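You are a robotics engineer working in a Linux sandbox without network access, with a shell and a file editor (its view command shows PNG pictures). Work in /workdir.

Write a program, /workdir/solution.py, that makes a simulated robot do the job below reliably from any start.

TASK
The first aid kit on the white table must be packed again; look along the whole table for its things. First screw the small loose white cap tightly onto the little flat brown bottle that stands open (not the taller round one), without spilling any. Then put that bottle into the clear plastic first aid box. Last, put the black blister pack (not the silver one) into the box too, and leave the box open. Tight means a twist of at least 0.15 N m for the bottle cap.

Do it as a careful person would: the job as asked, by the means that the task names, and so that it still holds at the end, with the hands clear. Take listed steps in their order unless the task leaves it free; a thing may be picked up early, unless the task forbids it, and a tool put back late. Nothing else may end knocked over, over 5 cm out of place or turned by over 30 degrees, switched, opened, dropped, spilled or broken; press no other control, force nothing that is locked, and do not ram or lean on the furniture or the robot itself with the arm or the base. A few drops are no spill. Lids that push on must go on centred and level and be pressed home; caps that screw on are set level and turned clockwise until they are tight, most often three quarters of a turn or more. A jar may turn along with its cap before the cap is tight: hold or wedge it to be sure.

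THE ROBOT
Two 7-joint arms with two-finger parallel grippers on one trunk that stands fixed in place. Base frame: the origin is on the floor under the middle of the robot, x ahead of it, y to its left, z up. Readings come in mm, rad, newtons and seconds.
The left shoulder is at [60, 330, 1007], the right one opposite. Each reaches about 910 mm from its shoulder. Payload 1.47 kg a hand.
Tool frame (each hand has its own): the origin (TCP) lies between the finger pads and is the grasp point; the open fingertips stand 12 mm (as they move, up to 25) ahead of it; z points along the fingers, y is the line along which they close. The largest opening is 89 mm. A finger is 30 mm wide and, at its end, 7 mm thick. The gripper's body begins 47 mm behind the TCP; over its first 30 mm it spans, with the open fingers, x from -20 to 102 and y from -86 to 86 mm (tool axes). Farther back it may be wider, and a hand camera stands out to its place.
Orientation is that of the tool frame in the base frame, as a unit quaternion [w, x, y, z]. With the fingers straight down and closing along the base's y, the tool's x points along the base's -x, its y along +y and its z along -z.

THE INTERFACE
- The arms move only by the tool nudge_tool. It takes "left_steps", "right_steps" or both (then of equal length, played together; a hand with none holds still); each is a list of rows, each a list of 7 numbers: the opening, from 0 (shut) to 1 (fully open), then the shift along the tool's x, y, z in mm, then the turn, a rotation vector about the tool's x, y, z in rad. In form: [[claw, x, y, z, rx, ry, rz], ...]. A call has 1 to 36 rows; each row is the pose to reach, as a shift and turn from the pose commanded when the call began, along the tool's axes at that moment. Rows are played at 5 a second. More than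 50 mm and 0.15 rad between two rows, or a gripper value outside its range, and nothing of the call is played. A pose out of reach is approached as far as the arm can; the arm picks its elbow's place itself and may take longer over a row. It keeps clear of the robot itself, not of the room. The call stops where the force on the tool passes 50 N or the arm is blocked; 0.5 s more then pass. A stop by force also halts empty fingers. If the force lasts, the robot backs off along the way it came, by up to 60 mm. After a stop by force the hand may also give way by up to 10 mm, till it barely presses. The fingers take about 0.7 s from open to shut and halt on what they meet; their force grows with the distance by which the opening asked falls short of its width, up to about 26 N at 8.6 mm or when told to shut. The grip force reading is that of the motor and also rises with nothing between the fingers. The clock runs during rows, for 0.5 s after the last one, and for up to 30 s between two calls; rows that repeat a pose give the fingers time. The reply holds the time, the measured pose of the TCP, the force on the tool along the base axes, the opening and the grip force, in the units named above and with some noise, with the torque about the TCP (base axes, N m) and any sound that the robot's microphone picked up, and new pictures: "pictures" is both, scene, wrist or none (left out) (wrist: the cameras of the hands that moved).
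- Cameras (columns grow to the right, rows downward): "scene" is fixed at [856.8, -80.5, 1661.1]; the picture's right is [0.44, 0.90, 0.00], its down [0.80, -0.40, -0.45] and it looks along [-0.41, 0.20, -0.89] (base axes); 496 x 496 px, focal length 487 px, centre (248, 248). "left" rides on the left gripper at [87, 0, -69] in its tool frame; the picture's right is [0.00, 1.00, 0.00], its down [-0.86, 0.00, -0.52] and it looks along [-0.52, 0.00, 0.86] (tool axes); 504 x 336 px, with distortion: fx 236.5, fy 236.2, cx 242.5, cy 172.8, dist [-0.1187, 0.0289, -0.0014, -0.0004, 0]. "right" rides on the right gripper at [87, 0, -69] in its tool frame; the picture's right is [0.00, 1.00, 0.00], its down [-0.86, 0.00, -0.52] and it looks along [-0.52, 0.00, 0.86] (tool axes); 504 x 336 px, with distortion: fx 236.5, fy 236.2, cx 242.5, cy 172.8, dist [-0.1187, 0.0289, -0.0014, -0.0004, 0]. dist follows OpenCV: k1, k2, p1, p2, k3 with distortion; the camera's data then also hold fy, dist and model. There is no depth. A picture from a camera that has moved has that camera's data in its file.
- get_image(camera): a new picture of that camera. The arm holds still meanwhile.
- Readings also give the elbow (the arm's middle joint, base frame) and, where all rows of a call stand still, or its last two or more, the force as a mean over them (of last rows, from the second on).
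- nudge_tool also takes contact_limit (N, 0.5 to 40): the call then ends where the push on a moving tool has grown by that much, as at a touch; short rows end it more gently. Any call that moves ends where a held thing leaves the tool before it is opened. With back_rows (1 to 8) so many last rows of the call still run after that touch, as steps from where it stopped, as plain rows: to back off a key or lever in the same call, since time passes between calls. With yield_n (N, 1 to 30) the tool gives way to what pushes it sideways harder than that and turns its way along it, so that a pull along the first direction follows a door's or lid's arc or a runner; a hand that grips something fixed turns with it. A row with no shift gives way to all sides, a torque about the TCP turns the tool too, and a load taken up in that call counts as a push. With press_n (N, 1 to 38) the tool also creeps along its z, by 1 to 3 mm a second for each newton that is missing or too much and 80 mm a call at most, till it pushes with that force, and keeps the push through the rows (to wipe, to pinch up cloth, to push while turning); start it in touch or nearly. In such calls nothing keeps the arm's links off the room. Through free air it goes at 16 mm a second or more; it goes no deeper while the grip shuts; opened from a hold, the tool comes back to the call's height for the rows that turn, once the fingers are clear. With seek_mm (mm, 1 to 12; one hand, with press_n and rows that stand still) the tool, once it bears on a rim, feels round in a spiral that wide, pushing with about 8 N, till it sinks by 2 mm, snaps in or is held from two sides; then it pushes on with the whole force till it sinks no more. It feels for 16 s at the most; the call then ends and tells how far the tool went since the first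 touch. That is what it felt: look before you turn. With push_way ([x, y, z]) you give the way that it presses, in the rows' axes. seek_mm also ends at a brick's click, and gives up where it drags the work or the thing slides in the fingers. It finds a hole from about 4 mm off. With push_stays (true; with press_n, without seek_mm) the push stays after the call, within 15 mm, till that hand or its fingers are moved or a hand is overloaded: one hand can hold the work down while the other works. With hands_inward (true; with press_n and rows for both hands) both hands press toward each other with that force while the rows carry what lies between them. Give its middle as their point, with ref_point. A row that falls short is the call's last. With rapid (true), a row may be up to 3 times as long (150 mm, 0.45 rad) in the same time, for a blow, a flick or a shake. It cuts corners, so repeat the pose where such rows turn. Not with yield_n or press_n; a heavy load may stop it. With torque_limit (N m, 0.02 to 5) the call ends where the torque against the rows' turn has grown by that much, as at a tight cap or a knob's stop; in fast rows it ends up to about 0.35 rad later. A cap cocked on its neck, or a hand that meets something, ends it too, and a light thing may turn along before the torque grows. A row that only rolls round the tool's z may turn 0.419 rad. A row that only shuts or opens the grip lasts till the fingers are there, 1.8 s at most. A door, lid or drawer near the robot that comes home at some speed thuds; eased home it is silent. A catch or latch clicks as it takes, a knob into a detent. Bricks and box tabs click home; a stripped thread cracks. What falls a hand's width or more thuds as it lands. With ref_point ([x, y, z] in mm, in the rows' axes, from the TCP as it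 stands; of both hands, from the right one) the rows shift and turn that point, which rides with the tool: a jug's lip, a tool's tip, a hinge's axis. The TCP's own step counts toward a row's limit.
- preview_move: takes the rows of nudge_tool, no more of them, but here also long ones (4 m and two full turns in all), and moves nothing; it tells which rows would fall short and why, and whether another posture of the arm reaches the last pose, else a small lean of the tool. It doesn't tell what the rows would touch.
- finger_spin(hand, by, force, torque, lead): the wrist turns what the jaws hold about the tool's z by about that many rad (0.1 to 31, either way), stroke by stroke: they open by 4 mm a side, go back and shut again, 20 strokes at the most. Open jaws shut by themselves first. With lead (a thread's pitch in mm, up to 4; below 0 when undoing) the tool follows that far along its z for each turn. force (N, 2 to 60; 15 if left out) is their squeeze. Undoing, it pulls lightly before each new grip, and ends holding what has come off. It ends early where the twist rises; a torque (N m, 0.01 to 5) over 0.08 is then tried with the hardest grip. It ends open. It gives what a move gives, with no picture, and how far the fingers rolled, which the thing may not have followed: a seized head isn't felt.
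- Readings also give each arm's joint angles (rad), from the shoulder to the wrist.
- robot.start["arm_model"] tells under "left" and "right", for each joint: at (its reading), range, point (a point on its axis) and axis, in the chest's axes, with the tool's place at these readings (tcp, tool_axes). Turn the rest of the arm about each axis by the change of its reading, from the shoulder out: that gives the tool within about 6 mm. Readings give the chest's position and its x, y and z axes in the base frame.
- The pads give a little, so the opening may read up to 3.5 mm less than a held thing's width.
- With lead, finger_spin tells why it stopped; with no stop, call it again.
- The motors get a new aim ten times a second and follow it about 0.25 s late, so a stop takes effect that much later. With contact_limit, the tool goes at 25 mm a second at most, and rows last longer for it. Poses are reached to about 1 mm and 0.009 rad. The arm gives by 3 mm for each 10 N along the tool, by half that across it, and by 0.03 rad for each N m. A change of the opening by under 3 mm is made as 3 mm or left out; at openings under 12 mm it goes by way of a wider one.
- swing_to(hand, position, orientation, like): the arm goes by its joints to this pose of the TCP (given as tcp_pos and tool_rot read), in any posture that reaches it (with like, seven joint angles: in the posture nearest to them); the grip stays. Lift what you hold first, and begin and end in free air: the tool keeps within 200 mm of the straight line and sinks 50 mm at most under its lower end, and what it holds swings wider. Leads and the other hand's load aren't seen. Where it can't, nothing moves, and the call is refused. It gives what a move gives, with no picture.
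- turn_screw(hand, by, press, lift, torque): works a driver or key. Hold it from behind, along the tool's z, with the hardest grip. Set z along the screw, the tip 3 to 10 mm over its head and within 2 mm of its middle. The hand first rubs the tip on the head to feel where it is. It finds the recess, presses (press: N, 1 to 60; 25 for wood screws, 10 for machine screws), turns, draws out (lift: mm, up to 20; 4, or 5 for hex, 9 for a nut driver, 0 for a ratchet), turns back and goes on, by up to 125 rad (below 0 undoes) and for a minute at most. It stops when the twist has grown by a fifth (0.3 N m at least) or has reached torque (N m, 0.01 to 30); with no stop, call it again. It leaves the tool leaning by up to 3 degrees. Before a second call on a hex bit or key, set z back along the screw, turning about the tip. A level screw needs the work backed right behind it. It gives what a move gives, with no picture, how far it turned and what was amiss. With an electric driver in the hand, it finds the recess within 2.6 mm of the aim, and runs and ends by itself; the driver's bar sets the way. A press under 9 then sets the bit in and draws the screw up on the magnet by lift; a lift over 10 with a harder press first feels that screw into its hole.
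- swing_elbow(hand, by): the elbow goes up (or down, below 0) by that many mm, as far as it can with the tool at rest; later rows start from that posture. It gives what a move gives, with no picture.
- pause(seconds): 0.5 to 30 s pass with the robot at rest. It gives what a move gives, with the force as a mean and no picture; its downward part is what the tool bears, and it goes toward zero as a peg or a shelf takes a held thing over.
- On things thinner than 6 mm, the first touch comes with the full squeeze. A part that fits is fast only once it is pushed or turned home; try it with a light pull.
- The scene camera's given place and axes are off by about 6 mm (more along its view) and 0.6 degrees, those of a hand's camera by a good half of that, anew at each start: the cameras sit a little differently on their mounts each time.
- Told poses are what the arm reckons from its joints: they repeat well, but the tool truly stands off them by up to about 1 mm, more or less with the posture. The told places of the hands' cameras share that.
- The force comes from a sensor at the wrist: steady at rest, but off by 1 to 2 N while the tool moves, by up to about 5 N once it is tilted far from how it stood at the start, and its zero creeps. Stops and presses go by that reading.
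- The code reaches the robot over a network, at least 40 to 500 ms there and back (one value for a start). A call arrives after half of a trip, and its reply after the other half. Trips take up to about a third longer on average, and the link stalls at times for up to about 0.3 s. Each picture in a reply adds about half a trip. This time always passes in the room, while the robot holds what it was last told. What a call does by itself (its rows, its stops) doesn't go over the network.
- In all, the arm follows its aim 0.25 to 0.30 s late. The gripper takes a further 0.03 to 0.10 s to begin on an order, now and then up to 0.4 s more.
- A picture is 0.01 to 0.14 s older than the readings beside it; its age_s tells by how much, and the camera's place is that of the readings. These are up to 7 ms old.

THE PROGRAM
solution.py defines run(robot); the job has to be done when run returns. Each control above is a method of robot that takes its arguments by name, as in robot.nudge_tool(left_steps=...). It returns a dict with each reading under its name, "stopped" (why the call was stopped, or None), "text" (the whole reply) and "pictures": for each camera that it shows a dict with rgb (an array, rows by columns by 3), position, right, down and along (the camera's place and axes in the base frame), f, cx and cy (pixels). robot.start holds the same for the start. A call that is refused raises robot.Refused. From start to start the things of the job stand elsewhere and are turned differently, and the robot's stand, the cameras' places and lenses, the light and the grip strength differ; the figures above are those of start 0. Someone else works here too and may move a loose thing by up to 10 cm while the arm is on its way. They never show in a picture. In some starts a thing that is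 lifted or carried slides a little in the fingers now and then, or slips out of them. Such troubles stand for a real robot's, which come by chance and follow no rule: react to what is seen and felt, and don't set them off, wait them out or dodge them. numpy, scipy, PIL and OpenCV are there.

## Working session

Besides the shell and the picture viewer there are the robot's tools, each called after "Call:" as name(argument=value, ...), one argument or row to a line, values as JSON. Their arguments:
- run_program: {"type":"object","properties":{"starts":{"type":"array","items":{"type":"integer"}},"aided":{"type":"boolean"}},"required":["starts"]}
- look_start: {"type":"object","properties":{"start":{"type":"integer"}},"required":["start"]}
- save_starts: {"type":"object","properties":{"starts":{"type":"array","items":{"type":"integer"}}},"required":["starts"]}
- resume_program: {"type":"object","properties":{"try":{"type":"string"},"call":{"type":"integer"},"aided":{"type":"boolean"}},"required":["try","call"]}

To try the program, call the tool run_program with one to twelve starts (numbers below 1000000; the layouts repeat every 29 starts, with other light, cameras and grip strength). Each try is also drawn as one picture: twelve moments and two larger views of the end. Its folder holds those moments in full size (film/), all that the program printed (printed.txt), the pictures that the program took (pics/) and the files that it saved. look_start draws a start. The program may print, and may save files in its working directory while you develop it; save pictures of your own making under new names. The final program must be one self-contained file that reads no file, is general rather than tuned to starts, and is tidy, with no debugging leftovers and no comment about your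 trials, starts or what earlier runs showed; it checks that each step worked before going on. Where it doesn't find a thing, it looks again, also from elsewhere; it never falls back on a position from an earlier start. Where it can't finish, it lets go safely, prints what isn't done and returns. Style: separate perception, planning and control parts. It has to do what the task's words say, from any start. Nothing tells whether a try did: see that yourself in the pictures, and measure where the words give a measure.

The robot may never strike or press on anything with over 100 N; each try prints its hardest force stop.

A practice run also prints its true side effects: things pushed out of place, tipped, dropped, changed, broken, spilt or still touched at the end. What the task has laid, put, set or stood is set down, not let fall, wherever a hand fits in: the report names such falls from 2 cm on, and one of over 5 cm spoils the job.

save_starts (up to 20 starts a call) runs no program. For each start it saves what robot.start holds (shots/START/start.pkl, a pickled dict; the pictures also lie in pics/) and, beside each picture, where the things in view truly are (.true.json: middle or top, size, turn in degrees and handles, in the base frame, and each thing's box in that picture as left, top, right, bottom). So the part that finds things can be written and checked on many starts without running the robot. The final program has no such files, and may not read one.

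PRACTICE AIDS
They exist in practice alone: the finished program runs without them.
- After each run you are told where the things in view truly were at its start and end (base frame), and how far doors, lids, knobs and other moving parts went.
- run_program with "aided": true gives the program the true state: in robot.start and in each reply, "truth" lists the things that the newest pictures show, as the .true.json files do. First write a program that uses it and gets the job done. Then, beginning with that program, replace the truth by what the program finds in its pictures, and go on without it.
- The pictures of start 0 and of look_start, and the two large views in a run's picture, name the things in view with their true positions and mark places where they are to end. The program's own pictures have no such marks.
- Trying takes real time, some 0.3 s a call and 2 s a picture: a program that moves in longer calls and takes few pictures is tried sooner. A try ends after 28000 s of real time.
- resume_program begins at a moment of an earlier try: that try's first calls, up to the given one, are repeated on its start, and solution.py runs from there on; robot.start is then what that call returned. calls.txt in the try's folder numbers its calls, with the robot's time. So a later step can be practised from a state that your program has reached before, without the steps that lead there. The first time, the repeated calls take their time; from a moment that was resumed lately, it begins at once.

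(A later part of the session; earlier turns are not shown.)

Call:
run_program(
  starts=[232,233,234,235,236,237,238,239,240,241,242,243],
  aided=false,
)

```text
start 232: the program ran to its end; ended at 311 s after 163 calls; force stops 0; side effects: none; picture: runs/045_start232/film.png
truly, at the start (base frame, mm): antiseptic bottle middle [640.0, -48.0, 773.0], turned -103.0 degrees; first aid box middle [736.0, 211.0, 770.0], turned 1.0 degrees; blister pack middle [592.0, 322.0, 732.0], turned -7.0 degrees; bottle cap middle [610.0, -110.0, 737.0], turned 0.0 degrees
truly, at the end (base frame, mm): antiseptic bottle middle [775.0, 136.0, 779.0], turned 1.0 degrees; first aid box middle [736.0, 211.0, 770.0], turned 1.0 degrees; blister pack middle [759.0, 208.0, 738.0], turned 1.0 degrees; contents list middle [585.0, -345.0, 731.0], its own corners [[538.0, -422.0, 730.0], [643.0, -415.0, 730.0], [632.0, -268.0, 730.0], [528.0, -275.0, 731.0]], 100% lying open; rubber stamp middle [550.0, -525.0, 769.0], turned 80.0 degrees; hand gel pump bottle middle [560.0, -615.0, 818.0], turned 100.0 degrees; blister pack middle [695.0, -310.0, 732.0], turned 14.0 degrees; gauze bandage middle [694.0, 217.0, 751.0]; cotton wool roll middle [737.0, 288.0, 753.0]; surgical tape roll middle [689.0, 130.0, 757.0], turned 90.0 degrees; Monday lid middle [772.0, -322.0, 754.0], turned to -0.0 degrees (shut 0.0, open 125.0); first aid lid middle [736.0, 210.0, 736.0], turned -179.0 degrees; bottle cap middle [775.0, 136.0, 819.0], turned 66.0 degrees
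truly, parts that move: hand gel pump bottle pump slides from 0 (shut) to 13 (open) mm: -0 at the start, -0 to -0 on the way, -0 at the end; tweezer arm turns from 0 (shut) to 2 (open) degrees: -0 at the start, -0 to -0 on the way, -0 at the end; Monday lid turns from 0 (shut) to 125 (open) degrees: -0 at the start, -0 to -0 on the way, -0 at the end; Tuesday lid turns from 0 (shut) to 125 (open) degrees: -0 at the start, -0 to -0 on the way, -0 at the end; Wednesday lid turns from 0 (shut) to 125 (open) degrees: -0 at the start, -0 to -0 on the way, -0 at the end; Thursday lid turns from 0 (shut) to 125 (open) degrees: -0 at the start, -0 to -0 on the way, -0 at the end; Friday lid turns from 0 (shut) to 125 (open) degrees: -0 at the start, -0 to -0 on the way, -0 at the end; Saturday lid turns from 0 (shut) to 125 (open) degrees: -0 at the start, -0 to -0 on the way, -0 at the end
The cap is tight: 0.23 N m after 350 degrees.
The kit is packed.

start 233: the program ran to its end; ended at 330 s after 162 calls; force stops 0; side effects: none; picture: runs/045_start233/film.png
truly, at the start (base frame, mm): antiseptic bottle middle [540.0, -3.0, 773.0], turned 58.0 degrees; first aid box middle [686.0, 261.0, 770.0], turned 1.0 degrees; blister pack middle [533.0, 423.0, 732.0], turned -47.0 degrees; bottle cap middle [560.0, -60.0, 737.0], turned 0.0 degrees; contents list middle [535.0, -295.0, 731.0], its own corners [[488.0, -372.0, 730.0], [593.0, -365.0, 730.0], [582.0, -218.0, 730.0], [478.0, -225.0, 731.0]], 100% lying open; blister pack middle [645.0, -260.0, 732.0], turned 14.0 degrees; Monday lid middle [722.0, -272.0, 754.0], turned to -0.0 degrees (shut 0.0, open 125.0); surgical tape roll middle [639.0, 180.0, 757.0], turned 90.0 degrees; Tuesday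 lid middle [748.0, -271.0, 754.0], turned to -0.0 degrees (shut 0.0, open 125.0); crepe bandage middle [730.0, 98.0, 750.0]; tweezer arm middle [657.0, -341.0, 735.0], turned to -0.0 degrees (shut 0.0, open 2.0); tweezers middle [650.0, -340.0, 732.0], turned 84.0 degrees; Wednesday lid middle [774.0, -270.0, 754.0], turned to -0.0 degrees (shut 0.0, open 125.0)
truly, at the end (base frame, mm): antiseptic bottle middle [725.0, 189.0, 779.0], turned -179.0 degrees; first aid box middle [686.0, 261.0, 770.0], turned 1.0 degrees; blister pack middle [707.0, 264.0, 738.0], turned -88.0 degrees; contents list middle [535.0, -295.0, 731.0], its own corners [[488.0, -372.0, 730.0], [593.0, -365.0, 730.0], [582.0, -218.0, 730.0], [478.0, -225.0, 731.0]], 100% lying open; rubber stamp middle [500.0, -475.0, 769.0], turned 80.0 degrees; hand gel pump bottle middle [510.0, -565.0, 818.0], turned 100.0 degrees; gauze bandage middle [644.0, 267.0, 751.0]; inspection card middle [605.0, -435.0, 730.0], its own corners [[552.0, -478.0, 730.0], [662.0, -472.0, 730.0], [658.0, -392.0, 730.0], [548.0, -398.0, 730.0]], 100% lying open; surgical tape roll middle [639.0, 180.0, 757.0], turned 90.0 degrees; blister pack middle [645.0, -260.0, 732.0], turned 14.0 degrees; tweezer arm middle [657.0, -341.0, 735.0], turned to -0.0 degrees (shut 0.0, open 2.0); tweezers middle [650.0, -340.0, 732.0], turned 84.0 degrees; cotton wool roll middle [687.0, 338.0, 753.0]; bottle cap middle [725.0, 189.0, 819.0], turned 76.0 degrees; first aid lid middle [686.0, 260.0, 736.0], turned -179.0 degrees; Monday lid middle [722.0, -272.0, 754.0], turned to -0.0 degrees (shut 0.0, open 125.0)
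truly, parts that move: Monday lid turns from 0 (shut) to 125 (open) degrees: -0 at the start, -0 to -0 on the way, -0 at the end; Tuesday lid turns from 0 (shut) to 125 (open) degrees: -0 at the start, -0 to -0 on the way, -0 at the end; tweezer arm turns from 0 (shut) to 2 (open) degrees: -0 at the start, -0 to -0 on the way, -0 at the end; Wednesday lid turns from 0 (shut) to 125 (open) degrees: -0 at the start, -0 to -0 on the way, -0 at the end; Thursday lid turns from 0 (shut) to 125 (open) degrees: -0 at the start, -0 to -0 on the way, -0 at the end; Friday lid turns from 0 (shut) to 125 (open) degrees: -0 at the start, -0 to -0 on the way, -0 at the end; Saturday lid turns from 0 (shut) to 125 (open) degrees: -0 at the start, -0 to -0 on the way, -0 at the end; Sunday lid turns from 0 (shut) to 125 (open) degrees: -0 at the start, -0 to -0 on the way, -0 at the end
The cap is tight: 0.24 N m after 354 degrees.
The kit is packed.

start 234: the program ran to its end; ended at 303 s after 169 calls; force stops 0; side effects: none; picture: runs/045_start234/film.png
truly, at the start (base frame, mm): antiseptic bottle middle [536.0, 169.0, 773.0], turned -73.0 degrees; first aid box middle [736.0, 211.0, 770.0], turned 1.0 degrees; blister pack middle [716.0, 421.0, 732.0], turned 146.0 degrees; bottle cap middle [610.0, -110.0, 737.0], turned 0.0 degrees; surgical tape roll middle [689.0, 130.0, 757.0], turned 90.0 degrees; gauze bandage middle [694.0, 217.0, 751.0]; cotton wool roll middle [737.0, 288.0, 753.0]; crepe bandage middle [780.0, 48.0, 750.0]; contents list middle [585.0, -345.0, 731.0], its own corners [[538.0, -422.0, 730.0], [643.0, -415.0, 730.0], [632.0, -268.0, 730.0], [528.0, -275.0, 731.0]], 100% lying open; blister pack middle [695.0,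 -310.0, 732.0], turned 14.0 degrees; first aid lid middle [736.0, 210.0, 736.0], turned -179.0 degrees
truly, at the end (base frame, mm): antiseptic bottle middle [774.0, 138.0, 779.0], turned 1.0 degrees; first aid box middle [736.0, 211.0, 770.0], turned 1.0 degrees; blister pack middle [755.0, 213.0, 738.0], turned -180.0 degrees; contents list middle [585.0, -345.0, 731.0], its own corners [[538.0, -422.0, 730.0], [643.0, -415.0, 730.0], [632.0, -268.0, 730.0], [528.0, -275.0, 731.0]], 100% lying open; rubber stamp middle [550.0, -525.0, 769.0], turned 80.0 degrees; hand gel pump bottle middle [560.0, -615.0, 818.0], turned 100.0 degrees; gauze bandage middle [694.0, 217.0, 751.0]; blister pack middle [695.0, -310.0, 732.0], turned 14.0 degrees; inspection card middle [655.0, -485.0, 730.0], its own corners [[602.0, -528.0, 730.0], [712.0, -522.0, 730.0], [708.0, -442.0, 730.0], [598.0, -448.0, 730.0]], 100% lying open; tweezer arm middle [707.0, -391.0, 735.0], turned to -0.0 degrees (shut 0.0, open 2.0); cotton wool roll middle [737.0, 288.0, 753.0]; surgical tape roll middle [689.0, 130.0, 757.0], turned 90.0 degrees; first aid lid middle [736.0, 210.0, 736.0], turned -179.0 degrees; bottle cap middle [774.0, 138.0, 819.0], turned 77.0 degrees
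truly, parts that move: tweezer arm turns from 0 (shut) to 2 (open) degrees: -0 at the start, -0 to -0 on the way, -0 at the end; Monday lid turns from 0 (shut) to 125 (open) degrees: -0 at the start, -0 to -0 on the way, -0 at the end; Tuesday lid turns from 0 (shut) to 125 (open) degrees: -0 at the start, -0 to -0 on the way, -0 at the end; Wednesday lid turns from 0 (shut) to 125 (open) degrees: -0 at the start, -0 to -0 on the way, -0 at the end; Thursday lid turns from 0 (shut) to 125 (open) degrees: -0 at the start, -0 to -0 on the way, -0 at the end; Friday lid turns from 0 (shut) to 125 (open) degrees: -0 at the start, -0 to -0 on the way, -0 at the end; Saturday lid turns from 0 (shut) to 125 (open) degrees: -0 at the start, -0 to -0 on the way, -0 at the end; hand gel pump bottle pump slides from 0 (shut) to 13 (open) mm: -0 at the start, -0 to -0 on the way, -0 at the end
The cap is tight: 0.27 N m after 356 degrees.
The kit is packed.

start 235: the program ran to its end; ended at 352 s after 175 calls; force stops 0; side effects: none; picture: runs/045_start235/film.png
truly, at the start (base frame, mm): antiseptic bottle middle [552.0, -126.0, 773.0], turned -121.0 degrees; first aid box middle [736.0, 211.0, 770.0], turned 1.0 degrees; blister pack middle [590.0, 397.0, 732.0], turned 82.0 degrees; bottle cap middle [610.0, -110.0, 737.0], turned 0.0 degrees; contents list middle [585.0, -345.0, 731.0], its own corners [[538.0, -422.0, 730.0], [643.0, -415.0, 730.0], [632.0, -268.0, 730.0], [528.0, -275.0, 731.0]], 100% lying open; gauze bandage middle [694.0, 217.0, 751.0]; surgical tape roll middle [689.0, 130.0, 757.0], turned 90.0 degrees; blister pack middle [695.0, -310.0, 732.0], turned 14.0 degrees; cotton wool roll middle [737.0, 288.0, 753.0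]; first aid lid middle [736.0, 210.0, 736.0], turned -179.0 degrees
truly, at the end (base frame, mm): antiseptic bottle middle [780.0, 137.0, 779.0], turned 1.0 degrees; first aid box middle [738.0, 211.0, 770.0], turned 2.0 degrees; blister pack middle [757.0, 210.0, 738.0], turned 90.0 degrees; contents list middle [585.0, -345.0, 731.0], its own corners [[538.0, -422.0, 730.0], [643.0, -415.0, 730.0], [632.0, -268.0, 730.0], [528.0, -275.0, 731.0]], 100% lying open; rubber stamp middle [550.0, -525.0, 769.0], turned 80.0 degrees; hand gel pump bottle middle [560.0, -615.0, 818.0], turned 100.0 degrees; blister pack middle [695.0, -310.0, 732.0], turned 14.0 degrees; gauze bandage middle [696.0, 216.0, 751.0]; inspection card middle [655.0, -485.0, 730.0], its own corners [[602.0, -528.0, 730.0], [712.0, -522.0, 730.0], [708.0, -442.0, 730.0], [598.0, -448.0, 730.0]], 100% lying open; tweezer arm middle [707.0, -391.0, 735.0], turned to -0.0 degrees (shut 0.0, open 2.0); cotton wool roll middle [738.0, 287.0, 753.0]; tweezers middle [700.0, -390.0, 732.0], turned 84.0 degrees; surgical tape roll middle [692.0, 129.0, 757.0], turned 91.0 degrees; Monday lid middle [772.0, -322.0, 754.0], turned to -0.0 degrees (shut 0.0, open 125.0); first aid lid middle [736.0, 210.0, 736.0], turned -179.0 degrees; bottle cap middle [780.0, 137.0, 819.0], turned 72.0 degrees
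truly, parts that move: tweezer arm turns from 0 (shut) to 2 (open) degrees: -0 at the start, -0 to -0 on the way, -0 at the end; Monday lid turns from 0 (shut) to 125 (open) degrees: -0 at the start, -0 to -0 on the way, -0 at the end; Tuesday lid turns from 0 (shut) to 125 (open) degrees: -0 at the start, -0 to -0 on the way, -0 at the end; Wednesday lid turns from 0 (shut) to 125 (open) degrees: -0 at the start, -0 to -0 on the way, -0 at the end; Thursday lid turns from 0 (shut) to 125 (open) degrees: -0 at the start, -0 to -0 on the way, -0 at the end; Friday lid turns from 0 (shut) to 125 (open) degrees: -0 at the start, -0 to -0 on the way, -0 at the end; Saturday lid turns from 0 (shut) to 125 (open) degrees: -0 at the start, -0 to -0 on the way, -0 at the end; hand gel pump bottle pump slides from 0 (shut) to 13 (open) mm: -0 at the start, -0 to -0 on the way, -0 at the end
The cap is tight: 0.28 N m after 355 degrees.
The kit is packed.

start 236: the program ran to its end; ended at 348 s after 172 calls; force stops 0; side effects: none; picture: runs/045_start236/film.png
truly, at the start (base frame, mm): antiseptic bottle middle [746.0, -43.0, 773.0], turned -75.0 degrees; first aid box middle [636.0, 211.0, 770.0], turned 1.0 degrees; blister pack middle [456.0, 392.0, 732.0], turned 88.0 degrees; bottle cap middle [510.0, -110.0, 737.0], turned 0.0 degrees; contents list middle [485.0, -345.0, 731.0], its own corners [[438.0, -422.0, 730.0], [543.0, -415.0, 730.0], [532.0, -268.0, 730.0], [428.0, -275.0, 731.0]], 100% lying open; blister pack middle [595.0, -310.0, 732.0], turned 14.0 degrees; Monday lid middle [672.0, -322.0, 754.0], turned to -0.0 degrees (shut 0.0, open 125.0); surgical tape roll middle [589.0, 130.0, 757.0], turned 90.0 degrees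; crepe bandage middle [680.0, 48.0, 750.0]; Tuesday lid middle [698.0, -321.0, 754.0], turned to -0.0 degrees (shut 0.0, open 125.0); tweezer arm middle [607.0, -391.0, 735.0], turned to -0.0 degrees (shut 0.0, open 2.0); tweezers middle [600.0, -390.0, 732.0], turned 84.0 degrees; Wednesday lid middle [724.0, -320.0, 754.0], turned to -0.0 degrees (shut 0.0, open 125.0); gauze bandage middle [594.0, 217.0, 751.0]; Thursday lid middle [750.0, -319.0, 754.0], turned to -0.0 degrees (shut 0.0, open 125.0)
truly, at the end (base frame, mm): antiseptic bottle middle [676.0, 137.0, 779.0], turned 1.0 degrees; first aid box middle [636.0, 211.0, 770.0], turned 1.0 degrees; blister pack middle [657.0, 212.0, 738.0], turned 90.0 degrees; contents list middle [485.0, -345.0, 731.0], its own corners [[438.0, -422.0, 730.0], [543.0, -415.0, 730.0], [532.0, -268.0, 730.0], [428.0, -275.0, 731.0]], 100% lying open; gauze bandage middle [594.0, 217.0, 751.0]; blister pack middle [595.0, -310.0, 732.0], turned 14.0 degrees; rubber stamp middle [450.0, -525.0, 769.0], turned 80.0 degrees; cotton wool roll middle [637.0, 288.0, 753.0]; tweezer arm middle [607.0, -391.0, 735.0], turned to -0.0 degrees (shut 0.0, open 2.0); tweezers middle [600.0, -390.0, 732.0], turned 84.0 degrees; inspection card middle [555.0, -485.0, 730.0], its own corners [[502.0, -528.0, 730.0], [612.0, -522.0, 730.0], [608.0, -442.0, 730.0], [498.0, -448.0, 730.0]], 100% lying open; Monday lid middle [672.0, -322.0, 754.0], turned to -0.0 degrees (shut 0.0, open 125.0); surgical tape roll middle [589.0, 130.0, 757.0], turned 90.0 degrees; bottle cap middle [676.0, 137.0, 819.0], turned 78.0 degrees; hand gel pump bottle middle [460.0, -615.0, 818.0], turned 100.0 degrees; first aid lid middle [636.0, 210.0, 736.0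], turned -179.0 degrees
truly, parts that move: Monday lid turns from 0 (shut) to 125 (open) degrees: -0 at the start, -0 to -0 on the way, -0 at the end; Tuesday lid turns from 0 (shut) to 125 (open) degrees: -0 at the start, -0 to -0 on the way, -0 at the end; tweezer arm turns from 0 (shut) to 2 (open) degrees: -0 at the start, -0 to -0 on the way, -0 at the end; Wednesday lid turns from 0 (shut) to 125 (open) degrees: -0 at the start, -0 to -0 on the way, -0 at the end; Thursday lid turns from 0 (shut) to 125 (open) degrees: -0 at the start, -0 to -0 on the way, -0 at the end; Friday lid turns from 0 (shut) to 125 (open) degrees: -0 at the start, -0 to -0 on the way, -0 at the end; Saturday lid turns from 0 (shut) to 125 (open) degrees: -0 at the start, -0 to -0 on the way, -0 at the end; Sunday lid turns from 0 (shut) to 125 (open) degrees: -0 at the start, -0 to -0 on the way, -0 at the end
The cap is tight: 0.24 N m after 352 degrees.
The kit is packed.

start 237: the program ran to its end; ended at 303 s after 161 calls; force stops 0; side effects: none; picture: runs/045_start237/film.png
truly, at the start (base frame, mm): antiseptic bottle middle [531.0, 176.0, 773.0], turned 154.0 degrees; first aid box middle [686.0, 211.0, 770.0], turned 1.0 degrees; blister pack middle [525.0, 262.0, 732.0], turned -150.0 degrees; bottle cap middle [560.0, -110.0, 737.0], turned 0.0 degrees; surgical tape roll middle [639.0, 130.0, 757.0], turned 90.0 degrees; crepe bandage middle [730.0, 48.0, 750.0]; gauze bandage middle [644.0, 217.0, 751.0]; blister pack middle [645.0, -310.0, 732.0], turned 14.0 degrees; cotton wool roll middle [687.0, 288.0, 753.0]; contents list middle [535.0, -345.0, 731.0], its own corners [[488.0, -422.0, 730.0], [593.0, -415.0, 730.0], [582.0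, -268.0, 730.0], [478.0, -275.0, 731.0]], 100% lying open; Monday lid middle [722.0, -322.0, 754.0], turned to -0.0 degrees (shut 0.0, open 125.0); Tuesday lid middle [748.0, -321.0, 754.0], turned to -0.0 degrees (shut 0.0, open 125.0); first aid lid middle [686.0, 210.0, 736.0], turned -179.0 degrees; Wednesday lid middle [774.0, -320.0, 754.0], turned to -0.0 degrees (shut 0.0, open 125.0)
truly, at the end (base frame, mm): antiseptic bottle middle [724.0, 138.0, 779.0], turned -179.0 degrees; first aid box middle [686.0, 211.0, 770.0], turned 1.0 degrees; blister pack middle [706.0, 213.0, 738.0], turned -179.0 degrees; contents list middle [535.0, -345.0, 731.0], its own corners [[488.0, -422.0, 730.0], [593.0, -415.0, 730.0], [582.0, -268.0, 730.0], [478.0, -275.0, 731.0]], 100% lying open; rubber stamp middle [500.0, -525.0, 769.0], turned 80.0 degrees; blister pack middle [645.0, -310.0, 732.0], turned 14.0 degrees; gauze bandage middle [644.0, 217.0, 751.0]; cotton wool roll middle [687.0, 288.0, 753.0]; hand gel pump bottle middle [510.0, -615.0, 818.0], turned 100.0 degrees; inspection card middle [605.0, -485.0, 730.0], its own corners [[552.0, -528.0, 730.0], [662.0, -522.0, 730.0], [658.0, -442.0, 730.0], [548.0, -448.0, 730.0]], 100% lying open; surgical tape roll middle [639.0, 130.0, 757.0], turned 90.0 degrees; bottle cap middle [724.0, 138.0, 819.0], turned 81.0 degrees; first aid lid middle [686.0, 210.0, 736.0], turned -179.0 degrees
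truly, parts that move: Monday lid turns from 0 (shut) to 125 (open) degrees: -0 at the start, -0 to -0 on the way, -0 at the end; Tuesday lid turns from 0 (shut) to 125 (open) degrees: -0 at the start, -0 to -0 on the way, -0 at the end; Wednesday lid turns from 0 (shut) to 125 (open) degrees: -0 at the start, -0 to -0 on the way, -0 at the end; tweezer arm turns from 0 (shut) to 2 (open) degrees: -0 at the start, -0 to -0 on the way, -0 at the end; Thursday lid turns from 0 (shut) to 125 (open) degrees: -0 at the start, -0 to -0 on the way, -0 at the end; Friday lid turns from 0 (shut) to 125 (open) degrees: -0 at the start, -0 to -0 on the way, -0 at the end; Saturday lid turns from 0 (shut) to 125 (open) degrees: -0 at the start, -0 to -0 on the way, -0 at the end; Sunday lid turns from 0 (shut) to 125 (open) degrees: -0 at the start, -0 to -0 on the way, -0 at the end
The cap is tight: 0.23 N m after 350 degrees.
The kit is packed.

start 238: the program ran to its end; ended at 355 s after 162 calls; force stops 0; side effects: none; picture: runs/045_start238/film.png
truly, at the start (base frame, mm): antiseptic bottle middle [679.0, -9.0, 773.0], turned 52.0 degrees; first aid box middle [736.0, 211.0, 770.0], turned 1.0 degrees; blister pack middle [591.0, 240.0, 732.0], turned 69.0 degrees; bottle cap middle [610.0, -110.0, 737.0], turned 0.0 degrees; gauze bandage middle [694.0, 217.0, 751.0]; surgical tape roll middle [689.0, 130.0, 757.0], turned 90.0 degrees
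truly, at the end (base frame, mm): antiseptic bottle middle [775.0, 137.0, 779.0], turned -179.0 degrees; first aid box middle [736.0, 211.0, 770.0], turned 1.0 degrees; blister pack middle [760.0, 209.0, 738.0], turned 90.0 degrees; contents list middle [585.0, -345.0, 731.0], its own corners [[538.0, -422.0, 730.0], [643.0, -415.0, 730.0], [632.0, -268.0, 730.0], [528.0, -275.0, 731.0]], 100% lying open; rubber stamp middle [550.0, -525.0, 769.0], turned 80.0 degrees; hand gel pump bottle middle [560.0, -615.0, 818.0], turned 100.0 degrees; blister pack middle [695.0, -310.0, 732.0], turned 14.0 degrees; gauze bandage middle [694.0, 217.0, 751.0]; cotton wool roll middle [737.0, 288.0, 753.0]; surgical tape roll middle [689.0, 130.0, 757.0], turned 90.0 degrees; first aid lid middle [736.0, 210.0, 736.0], turned -179.0 degrees; bottle cap middle [775.0, 137.0, 819.0], turned 66.0 degrees
truly, parts that move: tweezer arm turns from 0 (shut) to 2 (open) degrees: -0 at the start, -0 to -0 on the way, -0 at the end; Monday lid turns from 0 (shut) to 125 (open) degrees: -0 at the start, -0 to -0 on the way, -0 at the end; Tuesday lid turns from 0 (shut) to 125 (open) degrees: -0 at the start, -0 to -0 on the way, -0 at the end; Wednesday lid turns from 0 (shut) to 125 (open) degrees: -0 at the start, -0 to -0 on the way, -0 at the end; Thursday lid turns from 0 (shut) to 125 (open) degrees: -0 at the start, -0 to -0 on the way, -0 at the end; Friday lid turns from 0 (shut) to 125 (open) degrees: -0 at the start, -0 to -0 on the way, -0 at the end; Saturday lid turns from 0 (shut) to 125 (open) degrees: -0 at the start, -0 to -0 on the way, -0 at the end; Sunday lid turns from 0 (shut) to 125 (open) degrees: -0 at the start, -0 to -0 on the way, -0 at the end
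The cap is tight: 0.25 N m after 350 degrees.
The kit is packed.

start 239: the program ran to its end; ended at 335 s after 175 calls; force stops 0; side effects: none; picture: runs/045_start239/film.png
truly, at the start (base frame, mm): antiseptic bottle middle [540.0, -202.0, 773.0], turned -127.0 degrees; first aid box middle [686.0, 211.0, 770.0], turned 1.0 degrees; blister pack middle [495.0, 320.0, 732.0], turned -126.0 degrees; surgical tape roll middle [639.0, 130.0, 757.0], turned 90.0 degrees; bottle cap middle [560.0, -110.0, 737.0], turned 0.0 degrees
truly, at the end (base frame, mm): antiseptic bottle middle [725.0, 137.0, 779.0], turned 1.0 degrees; first aid box middle [686.0, 211.0, 770.0], turned 1.0 degrees; blister pack middle [706.0, 212.0, 738.0], turned -90.0 degrees; contents list middle [535.0, -345.0, 731.0], its own corners [[488.0, -422.0, 730.0], [593.0, -415.0, 730.0], [582.0, -268.0, 730.0], [478.0, -275.0, 731.0]], 100% lying open; rubber stamp middle [500.0, -525.0, 769.0], turned 80.0 degrees; gauze bandage middle [644.0, 217.0, 751.0]; blister pack middle [645.0, -310.0, 732.0], turned 14.0 degrees; tweezer arm middle [657.0, -391.0, 735.0], turned to -0.0 degrees (shut 0.0, open 2.0); cotton wool roll middle [687.0, 287.0, 753.0]; hand gel pump bottle middle [510.0, -615.0, 818.0], turned 100.0 degrees; inspection card middle [605.0, -485.0, 730.0], its own corners [[552.0, -528.0, 730.0], [662.0, -522.0, 730.0], [658.0, -442.0, 730.0], [548.0, -448.0, 730.0]], 100% lying open; tweezers middle [650.0, -390.0, 732.0], turned 84.0 degrees; surgical tape roll middle [639.0, 130.0, 757.0], turned 90.0 degrees; Monday lid middle [722.0, -322.0, 754.0], turned to -0.0 degrees (shut 0.0, open 125.0); bottle cap middle [725.0, 137.0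, 819.0], turned 80.0 degrees; first aid lid middle [686.0, 210.0, 736.0], turned -179.0 degrees
truly, parts that move: hand gel pump bottle pump slides from 0 (shut) to 13 (open) mm: -0 at the start, -0 to -0 on the way, -0 at the end; tweezer arm turns from 0 (shut) to 2 (open) degrees: -0 at the start, -0 to -0 on the way, -0 at the end; Monday lid turns from 0 (shut) to 125 (open) degrees: -0 at the start, -0 to -0 on the way, -0 at the end; Tuesday lid turns from 0 (shut) to 125 (open) degrees: -0 at the start, -0 to -0 on the way, -0 at the end; Wednesday lid turns from 0 (shut) to 125 (open) degrees: -0 at the start, -0 to -0 on the way, -0 at the end; Thursday lid turns from 0 (shut) to 125 (open) degrees: -0 at the start, -0 to -0 on the way, -0 at the end; Friday lid turns from 0 (shut) to 125 (open) degrees: -0 at the start, -0 to -0 on the way, -0 at the end; Saturday lid turns from 0 (shut) to 125 (open) degrees: -0 at the start, -0 to -0 on the way, -0 at the end
The cap is tight: 0.23 N m after 352 degrees.
The kit is packed.

start 240: the program ran to its end; ended at 329 s after 171 calls; force stops 0; side effects: none; picture: runs/045_start240/film.png
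truly, at the start (base frame, mm): antiseptic bottle middle [599.0, 179.0, 773.0], turned 52.0 degrees; first aid box middle [786.0, 211.0, 770.0], turned 1.0 degrees; blister pack middle [686.0, 426.0, 732.0], turned -62.0 degrees; bottle cap middle [660.0, -110.0, 737.0], turned 0.0 degrees; contents list middle [635.0, -345.0, 731.0], its own corners [[588.0, -422.0, 730.0], [693.0, -415.0, 730.0], [682.0, -268.0, 730.0], [578.0, -275.0, 731.0]], 100% lying open; surgical tape roll middle [739.0, 130.0, 757.0], turned 90.0 degrees
truly, at the end (base frame, mm): antiseptic bottle middle [823.0, 135.0, 779.0], turned -179.0 degrees; first aid box middle [786.0, 211.0, 770.0], turned 1.0 degrees; blister pack middle [811.0, 208.0, 738.0], turned -89.0 degrees; contents list middle [635.0, -345.0, 731.0], its own corners [[588.0, -422.0, 730.0], [693.0, -415.0, 730.0], [682.0, -268.0, 730.0], [578.0, -275.0, 731.0]], 100% lying open; blister pack middle [745.0, -310.0, 732.0], turned 14.0 degrees; gauze bandage middle [744.0, 217.0, 751.0]; tweezer arm middle [757.0, -391.0, 735.0], turned to -0.0 degrees (shut 0.0, open 2.0); cotton wool roll middle [787.0, 288.0, 753.0]; surgical tape roll middle [739.0, 130.0, 757.0], turned 90.0 degrees
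truly, parts that move: tweezer arm turns from 0 (shut) to 2 (open) degrees: -0 at the start, -0 to -0 on the way, -0 at the end; Saturday lid turns from 0 (shut) to 125 (open) degrees: -0 at the start, -0 to -0 on the way, -0 at the end; Sunday lid turns from 0 (shut) to 125 (open) degrees: -0 at the start, -0 to -0 on the way, -0 at the end; Monday lid turns from 0 (shut) to 125 (open) degrees: -0 at the start, -0 to -0 on the way, -0 at the end; Tuesday lid turns from 0 (shut) to 125 (open) degrees: -0 at the start, -0 to -0 on the way, -0 at the end; Wednesday lid turns from 0 (shut) to 125 (open) degrees: -0 at the start, -0 to -0 on the way, -0 at the end; Thursday lid turns from 0 (shut) to 125 (open) degrees: -0 at the start, -0 to -0 on the way, -0 at the end; Friday lid turns from 0 (shut) to 125 (open) degrees: -0 at the start, -0 to -0 on the way, -0 at the end
The cap is tight: 0.23 N m after 351 degrees.
The kit is packed.

start 241: the program ran to its end; ended at 353 s after 174 calls; force stops 0; side effects: none; picture: runs/045_start241/film.png
truly, at the start (base frame, mm): antiseptic bottle middle [632.0, -173.0, 773.0], turned -13.0 degrees; first aid box middle [536.0, 211.0, 770.0], turned 1.0 degrees; blister pack middle [363.0, 403.0, 732.0], turned 61.0 degrees; bottle cap middle [410.0, -110.0, 737.0], turned 0.0 degrees; blister pack middle [495.0, -310.0, 732.0], turned 14.0 degrees; contents list middle [385.0, -345.0, 731.0], its own corners [[338.0, -422.0, 730.0], [443.0, -415.0, 730.0], [432.0, -268.0, 730.0], [328.0, -275.0, 731.0]], 100% lying open; Monday lid middle [572.0, -322.0, 754.0], turned to -0.0 degrees (shut 0.0, open 125.0); Tuesday lid middle [598.0, -321.0, 754.0], turned to -0.0 degrees (shut 0.0, open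 125.0); tweezer arm middle [507.0, -391.0, 735.0], turned to -0.0 degrees (shut 0.0, open 2.0); Wednesday lid middle [624.0, -320.0, 754.0], turned to -0.0 degrees (shut 0.0, open 125.0); tweezers middle [500.0, -390.0, 732.0], turned 84.0 degrees; Thursday lid middle [650.0, -319.0, 754.0], turned to -0.0 degrees (shut 0.0, open 125.0); surgical tape roll middle [489.0, 130.0, 757.0], turned 90.0 degrees; pill box middle [650.0, -318.0, 741.0], turned 2.0 degrees; Friday lid middle [676.0, -318.0, 754.0], turned to -0.0 degrees (shut 0.0, open 125.0); gauze bandage middle [494.0, 217.0, 751.0]
truly, at the end (base frame, mm): antiseptic bottle middle [577.0, 137.0, 779.0], turned -179.0 degrees; first aid box middle [536.0, 211.0, 770.0], turned 1.0 degrees; blister pack middle [560.0, 212.0, 738.0], turned 92.0 degrees; cotton wool roll middle [537.0, 288.0, 753.0]; contents list middle [385.0, -345.0, 731.0], its own corners [[338.0, -422.0, 730.0], [443.0, -415.0, 730.0], [432.0, -268.0, 730.0], [328.0, -275.0, 731.0]], 100% lying open; blister pack middle [495.0, -310.0, 732.0], turned 14.0 degrees; gauze bandage middle [494.0, 217.0, 751.0]; Monday lid middle [572.0, -322.0, 754.0], turned to -0.0 degrees (shut 0.0, open 125.0); tweezer arm middle [507.0, -391.0, 735.0], turned to -0.0 degrees (shut 0.0, open 2.0); bottle cap middle [577.0, 137.0, 819.0], turned -88.0 degrees; tweezers middle [500.0, -390.0, 732.0], turned 84.0 degrees; lid middle [455.0, -590.0, 859.0], turned 80.0 degrees; Tuesday lid middle [598.0, -321.0, 754.0], turned to -0.0 degrees (shut 0.0, open 125.0); first aid lid middle [536.0, 210.0, 736.0], turned -179.0 degrees; hand gel pump bottle pump middle [362.0, -625.0, 928.0], slid to -0.0 (shut 0.0, open 13.0); Wednesday lid middle [624.0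, -320.0, 754.0], turned to -0.0 degrees (shut 0.0, open 125.0)
truly, parts that move: Monday lid turns from 0 (shut) to 125 (open) degrees: -0 at the start, -0 to -0 on the way, -0 at the end; Tuesday lid turns from 0 (shut) to 125 (open) degrees: -0 at the start, -0 to -0 on the way, -0 at the end; tweezer arm turns from 0 (shut) to 2 (open) degrees: -0 at the start, -0 to -0 on the way, -0 at the end; Wednesday lid turns from 0 (shut) to 125 (open) degrees: -0 at the start, -0 to -0 on the way, -0 at the end; Thursday lid turns from 0 (shut) to 125 (open) degrees: -0 at the start, -0 to -0 on the way, -0 at the end; Friday lid turns from 0 (shut) to 125 (open) degrees: -0 at the start, -0 to -0 on the way, -0 at the end; Saturday lid turns from 0 (shut) to 125 (open) degrees: -0 at the start, -0 to -0 on the way, -0 at the end; Sunday lid turns from 0 (shut) to 125 (open) degrees: -0 at the start, -0 to -0 on the way, -0 at the end
The cap is tight: 0.27 N m after 356 degrees.
The kit is packed.

start 242: the program ran to its end; ended at 322 s after 170 calls; force stops 0; side effects: none; picture: runs/045_start242/film.png
truly, at the start (base frame, mm): antiseptic bottle middle [589.0, 45.0, 773.0], turned 63.0 degrees; first aid box middle [786.0, 261.0, 770.0], turned 1.0 degrees; blister pack middle [686.0, 478.0, 732.0], turned -67.0 degrees; bottle cap middle [660.0, -60.0, 737.0], turned 0.0 degrees
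truly, at the end (base frame, mm): antiseptic bottle middle [820.0, 190.0, 779.0], turned -179.0 degrees; first aid box middle [786.0, 261.0, 770.0], turned 1.0 degrees; blister pack middle [808.0, 262.0, 738.0], turned -89.0 degrees; contents list middle [635.0, -295.0, 731.0], its own corners [[588.0, -372.0, 730.0], [693.0, -365.0, 730.0], [682.0, -218.0, 730.0], [578.0, -225.0, 731.0]], 100% lying open; gauze bandage middle [744.0, 267.0, 751.0]; surgical tape roll middle [739.0, 180.0, 757.0], turned 90.0 degrees; blister pack middle [745.0, -260.0, 732.0], turned 14.0 degrees; tweezer arm middle [757.0, -341.0, 735.0], turned to -0.0 degrees (shut 0.0, open 2.0); tweezers middle [750.0, -340.0, 732.0], turned 84.0 degrees; cotton wool roll middle [787.0, 338.0, 753.0]
truly, parts that move: tweezer arm turns from 0 (shut) to 2 (open) degrees: -0 at the start, -0 to -0 on the way, -0 at the end; Monday lid turns from 0 (shut) to 125 (open) degrees: -0 at the start, -0 to -0 on the way, -0 at the end; Tuesday lid turns from 0 (shut) to 125 (open) degrees: -0 at the start, -0 to -0 on the way, -0 at the end; Wednesday lid turns from 0 (shut) to 125 (open) degrees: -0 at the start, -0 to -0 on the way, -0 at the end; Thursday lid turns from 0 (shut) to 125 (open) degrees: -0 at the start, -0 to -0 on the way, -0 at the end; Friday lid turns from 0 (shut) to 125 (open) degrees: -0 at the start, -0 to -0 on the way, -0 at the end; Saturday lid turns from 0 (shut) to 125 (open) degrees: -0 at the start, -0 to -0 on the way, -0 at the end
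The cap is tight: 0.25 N m after 353 degrees.
The kit is packed.

start 243: the program ran to its end; ended at 404 s after 196 calls; force stops 0; side effects: none; picture: runs/045_start243/film.png
truly, at the start (base frame, mm): antiseptic bottle middle [546.0, 108.0, 773.0], turned 72.0 degrees; first aid box middle [736.0, 211.0, 770.0], turned 1.0 degrees; blister pack middle [582.0, 365.0, 732.0], turned 117.0 degrees; bottle cap middle [610.0, -110.0, 737.0], turned 0.0 degrees; surgical tape roll middle [689.0, 130.0, 757.0], turned 90.0 degrees; contents list middle [585.0, -345.0, 731.0], its own corners [[538.0, -422.0, 730.0], [643.0, -415.0, 730.0], [632.0, -268.0, 730.0], [528.0, -275.0, 731.0]], 100% lying open; blister pack middle [695.0, -310.0, 732.0], turned 14.0 degrees; crepe bandage middle [780.0, 48.0, 750.0]
truly, at the end (base frame, mm): antiseptic bottle middle [777.0, 138.0, 779.0], turned -180.0 degrees; first aid box middle [736.0, 211.0, 770.0], turned 1.0 degrees; blister pack middle [764.0, 213.0, 738.0], turned 91.0 degrees; contents list middle [585.0, -345.0, 731.0], its own corners [[538.0, -422.0, 730.0], [643.0, -415.0, 730.0], [632.0, -268.0, 730.0], [528.0, -275.0, 731.0]], 100% lying open; rubber stamp middle [550.0, -525.0, 769.0], turned 80.0 degrees; hand gel pump bottle middle [560.0, -615.0, 818.0], turned 100.0 degrees; blister pack middle [695.0, -310.0, 732.0], turned 14.0 degrees; gauze bandage middle [694.0, 217.0, 751.0]; inspection card middle [655.0, -485.0, 730.0], its own corners [[602.0, -528.0, 730.0], [712.0, -522.0, 730.0], [708.0, -442.0, 730.0], [598.0, -448.0, 730.0]], 100% lying open; tweezer arm middle [707.0, -391.0, 735.0], turned to -0.0 degrees (shut 0.0, open 2.0); cotton wool roll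 middle [737.0, 288.0, 753.0]; tweezers middle [700.0, -390.0, 732.0], turned 84.0 degrees; surgical tape roll middle [689.0, 130.0, 757.0], turned 90.0 degrees; first aid lid middle [736.0, 211.0, 736.0], turned -179.0 degrees; bottle cap middle [777.0, 138.0, 819.0], turned 65.0 degrees
truly, parts that move: tweezer arm turns from 0 (shut) to 2 (open) degrees: -0 at the start, -0 to -0 on the way, -0 at the end; Monday lid turns from 0 (shut) to 125 (open) degrees: -0 at the start, -0 to -0 on the way, -0 at the end; Friday lid turns from 0 (shut) to 125 (open) degrees: -0 at the start, -0 to -0 on the way, -0 at the end; Saturday lid turns from 0 (shut) to 125 (open) degrees: -0 at the start, -0 to -0 on the way, -0 at the end; Sunday lid turns from 0 (shut) to 125 (open) degrees: -0 at the start, -0 to -0 on the way, -0 at the end; Tuesday lid turns from 0 (shut) to 125 (open) degrees: -0 at the start, -0 to -0 on the way, -0 at the end; Wednesday lid turns from 0 (shut) to 125 (open) degrees: -0 at the start, -0 to -0 on the way, -0 at the end; Thursday lid turns from 0 (shut) to 125 (open) degrees: -0 at the start, -0 to -0 on the way, -0 at the end
The cap is tight: 0.26 N m after 353 degrees.
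Attempt 1: the flat brown bottle slipped out of the fingers.
The kit is packed.
```

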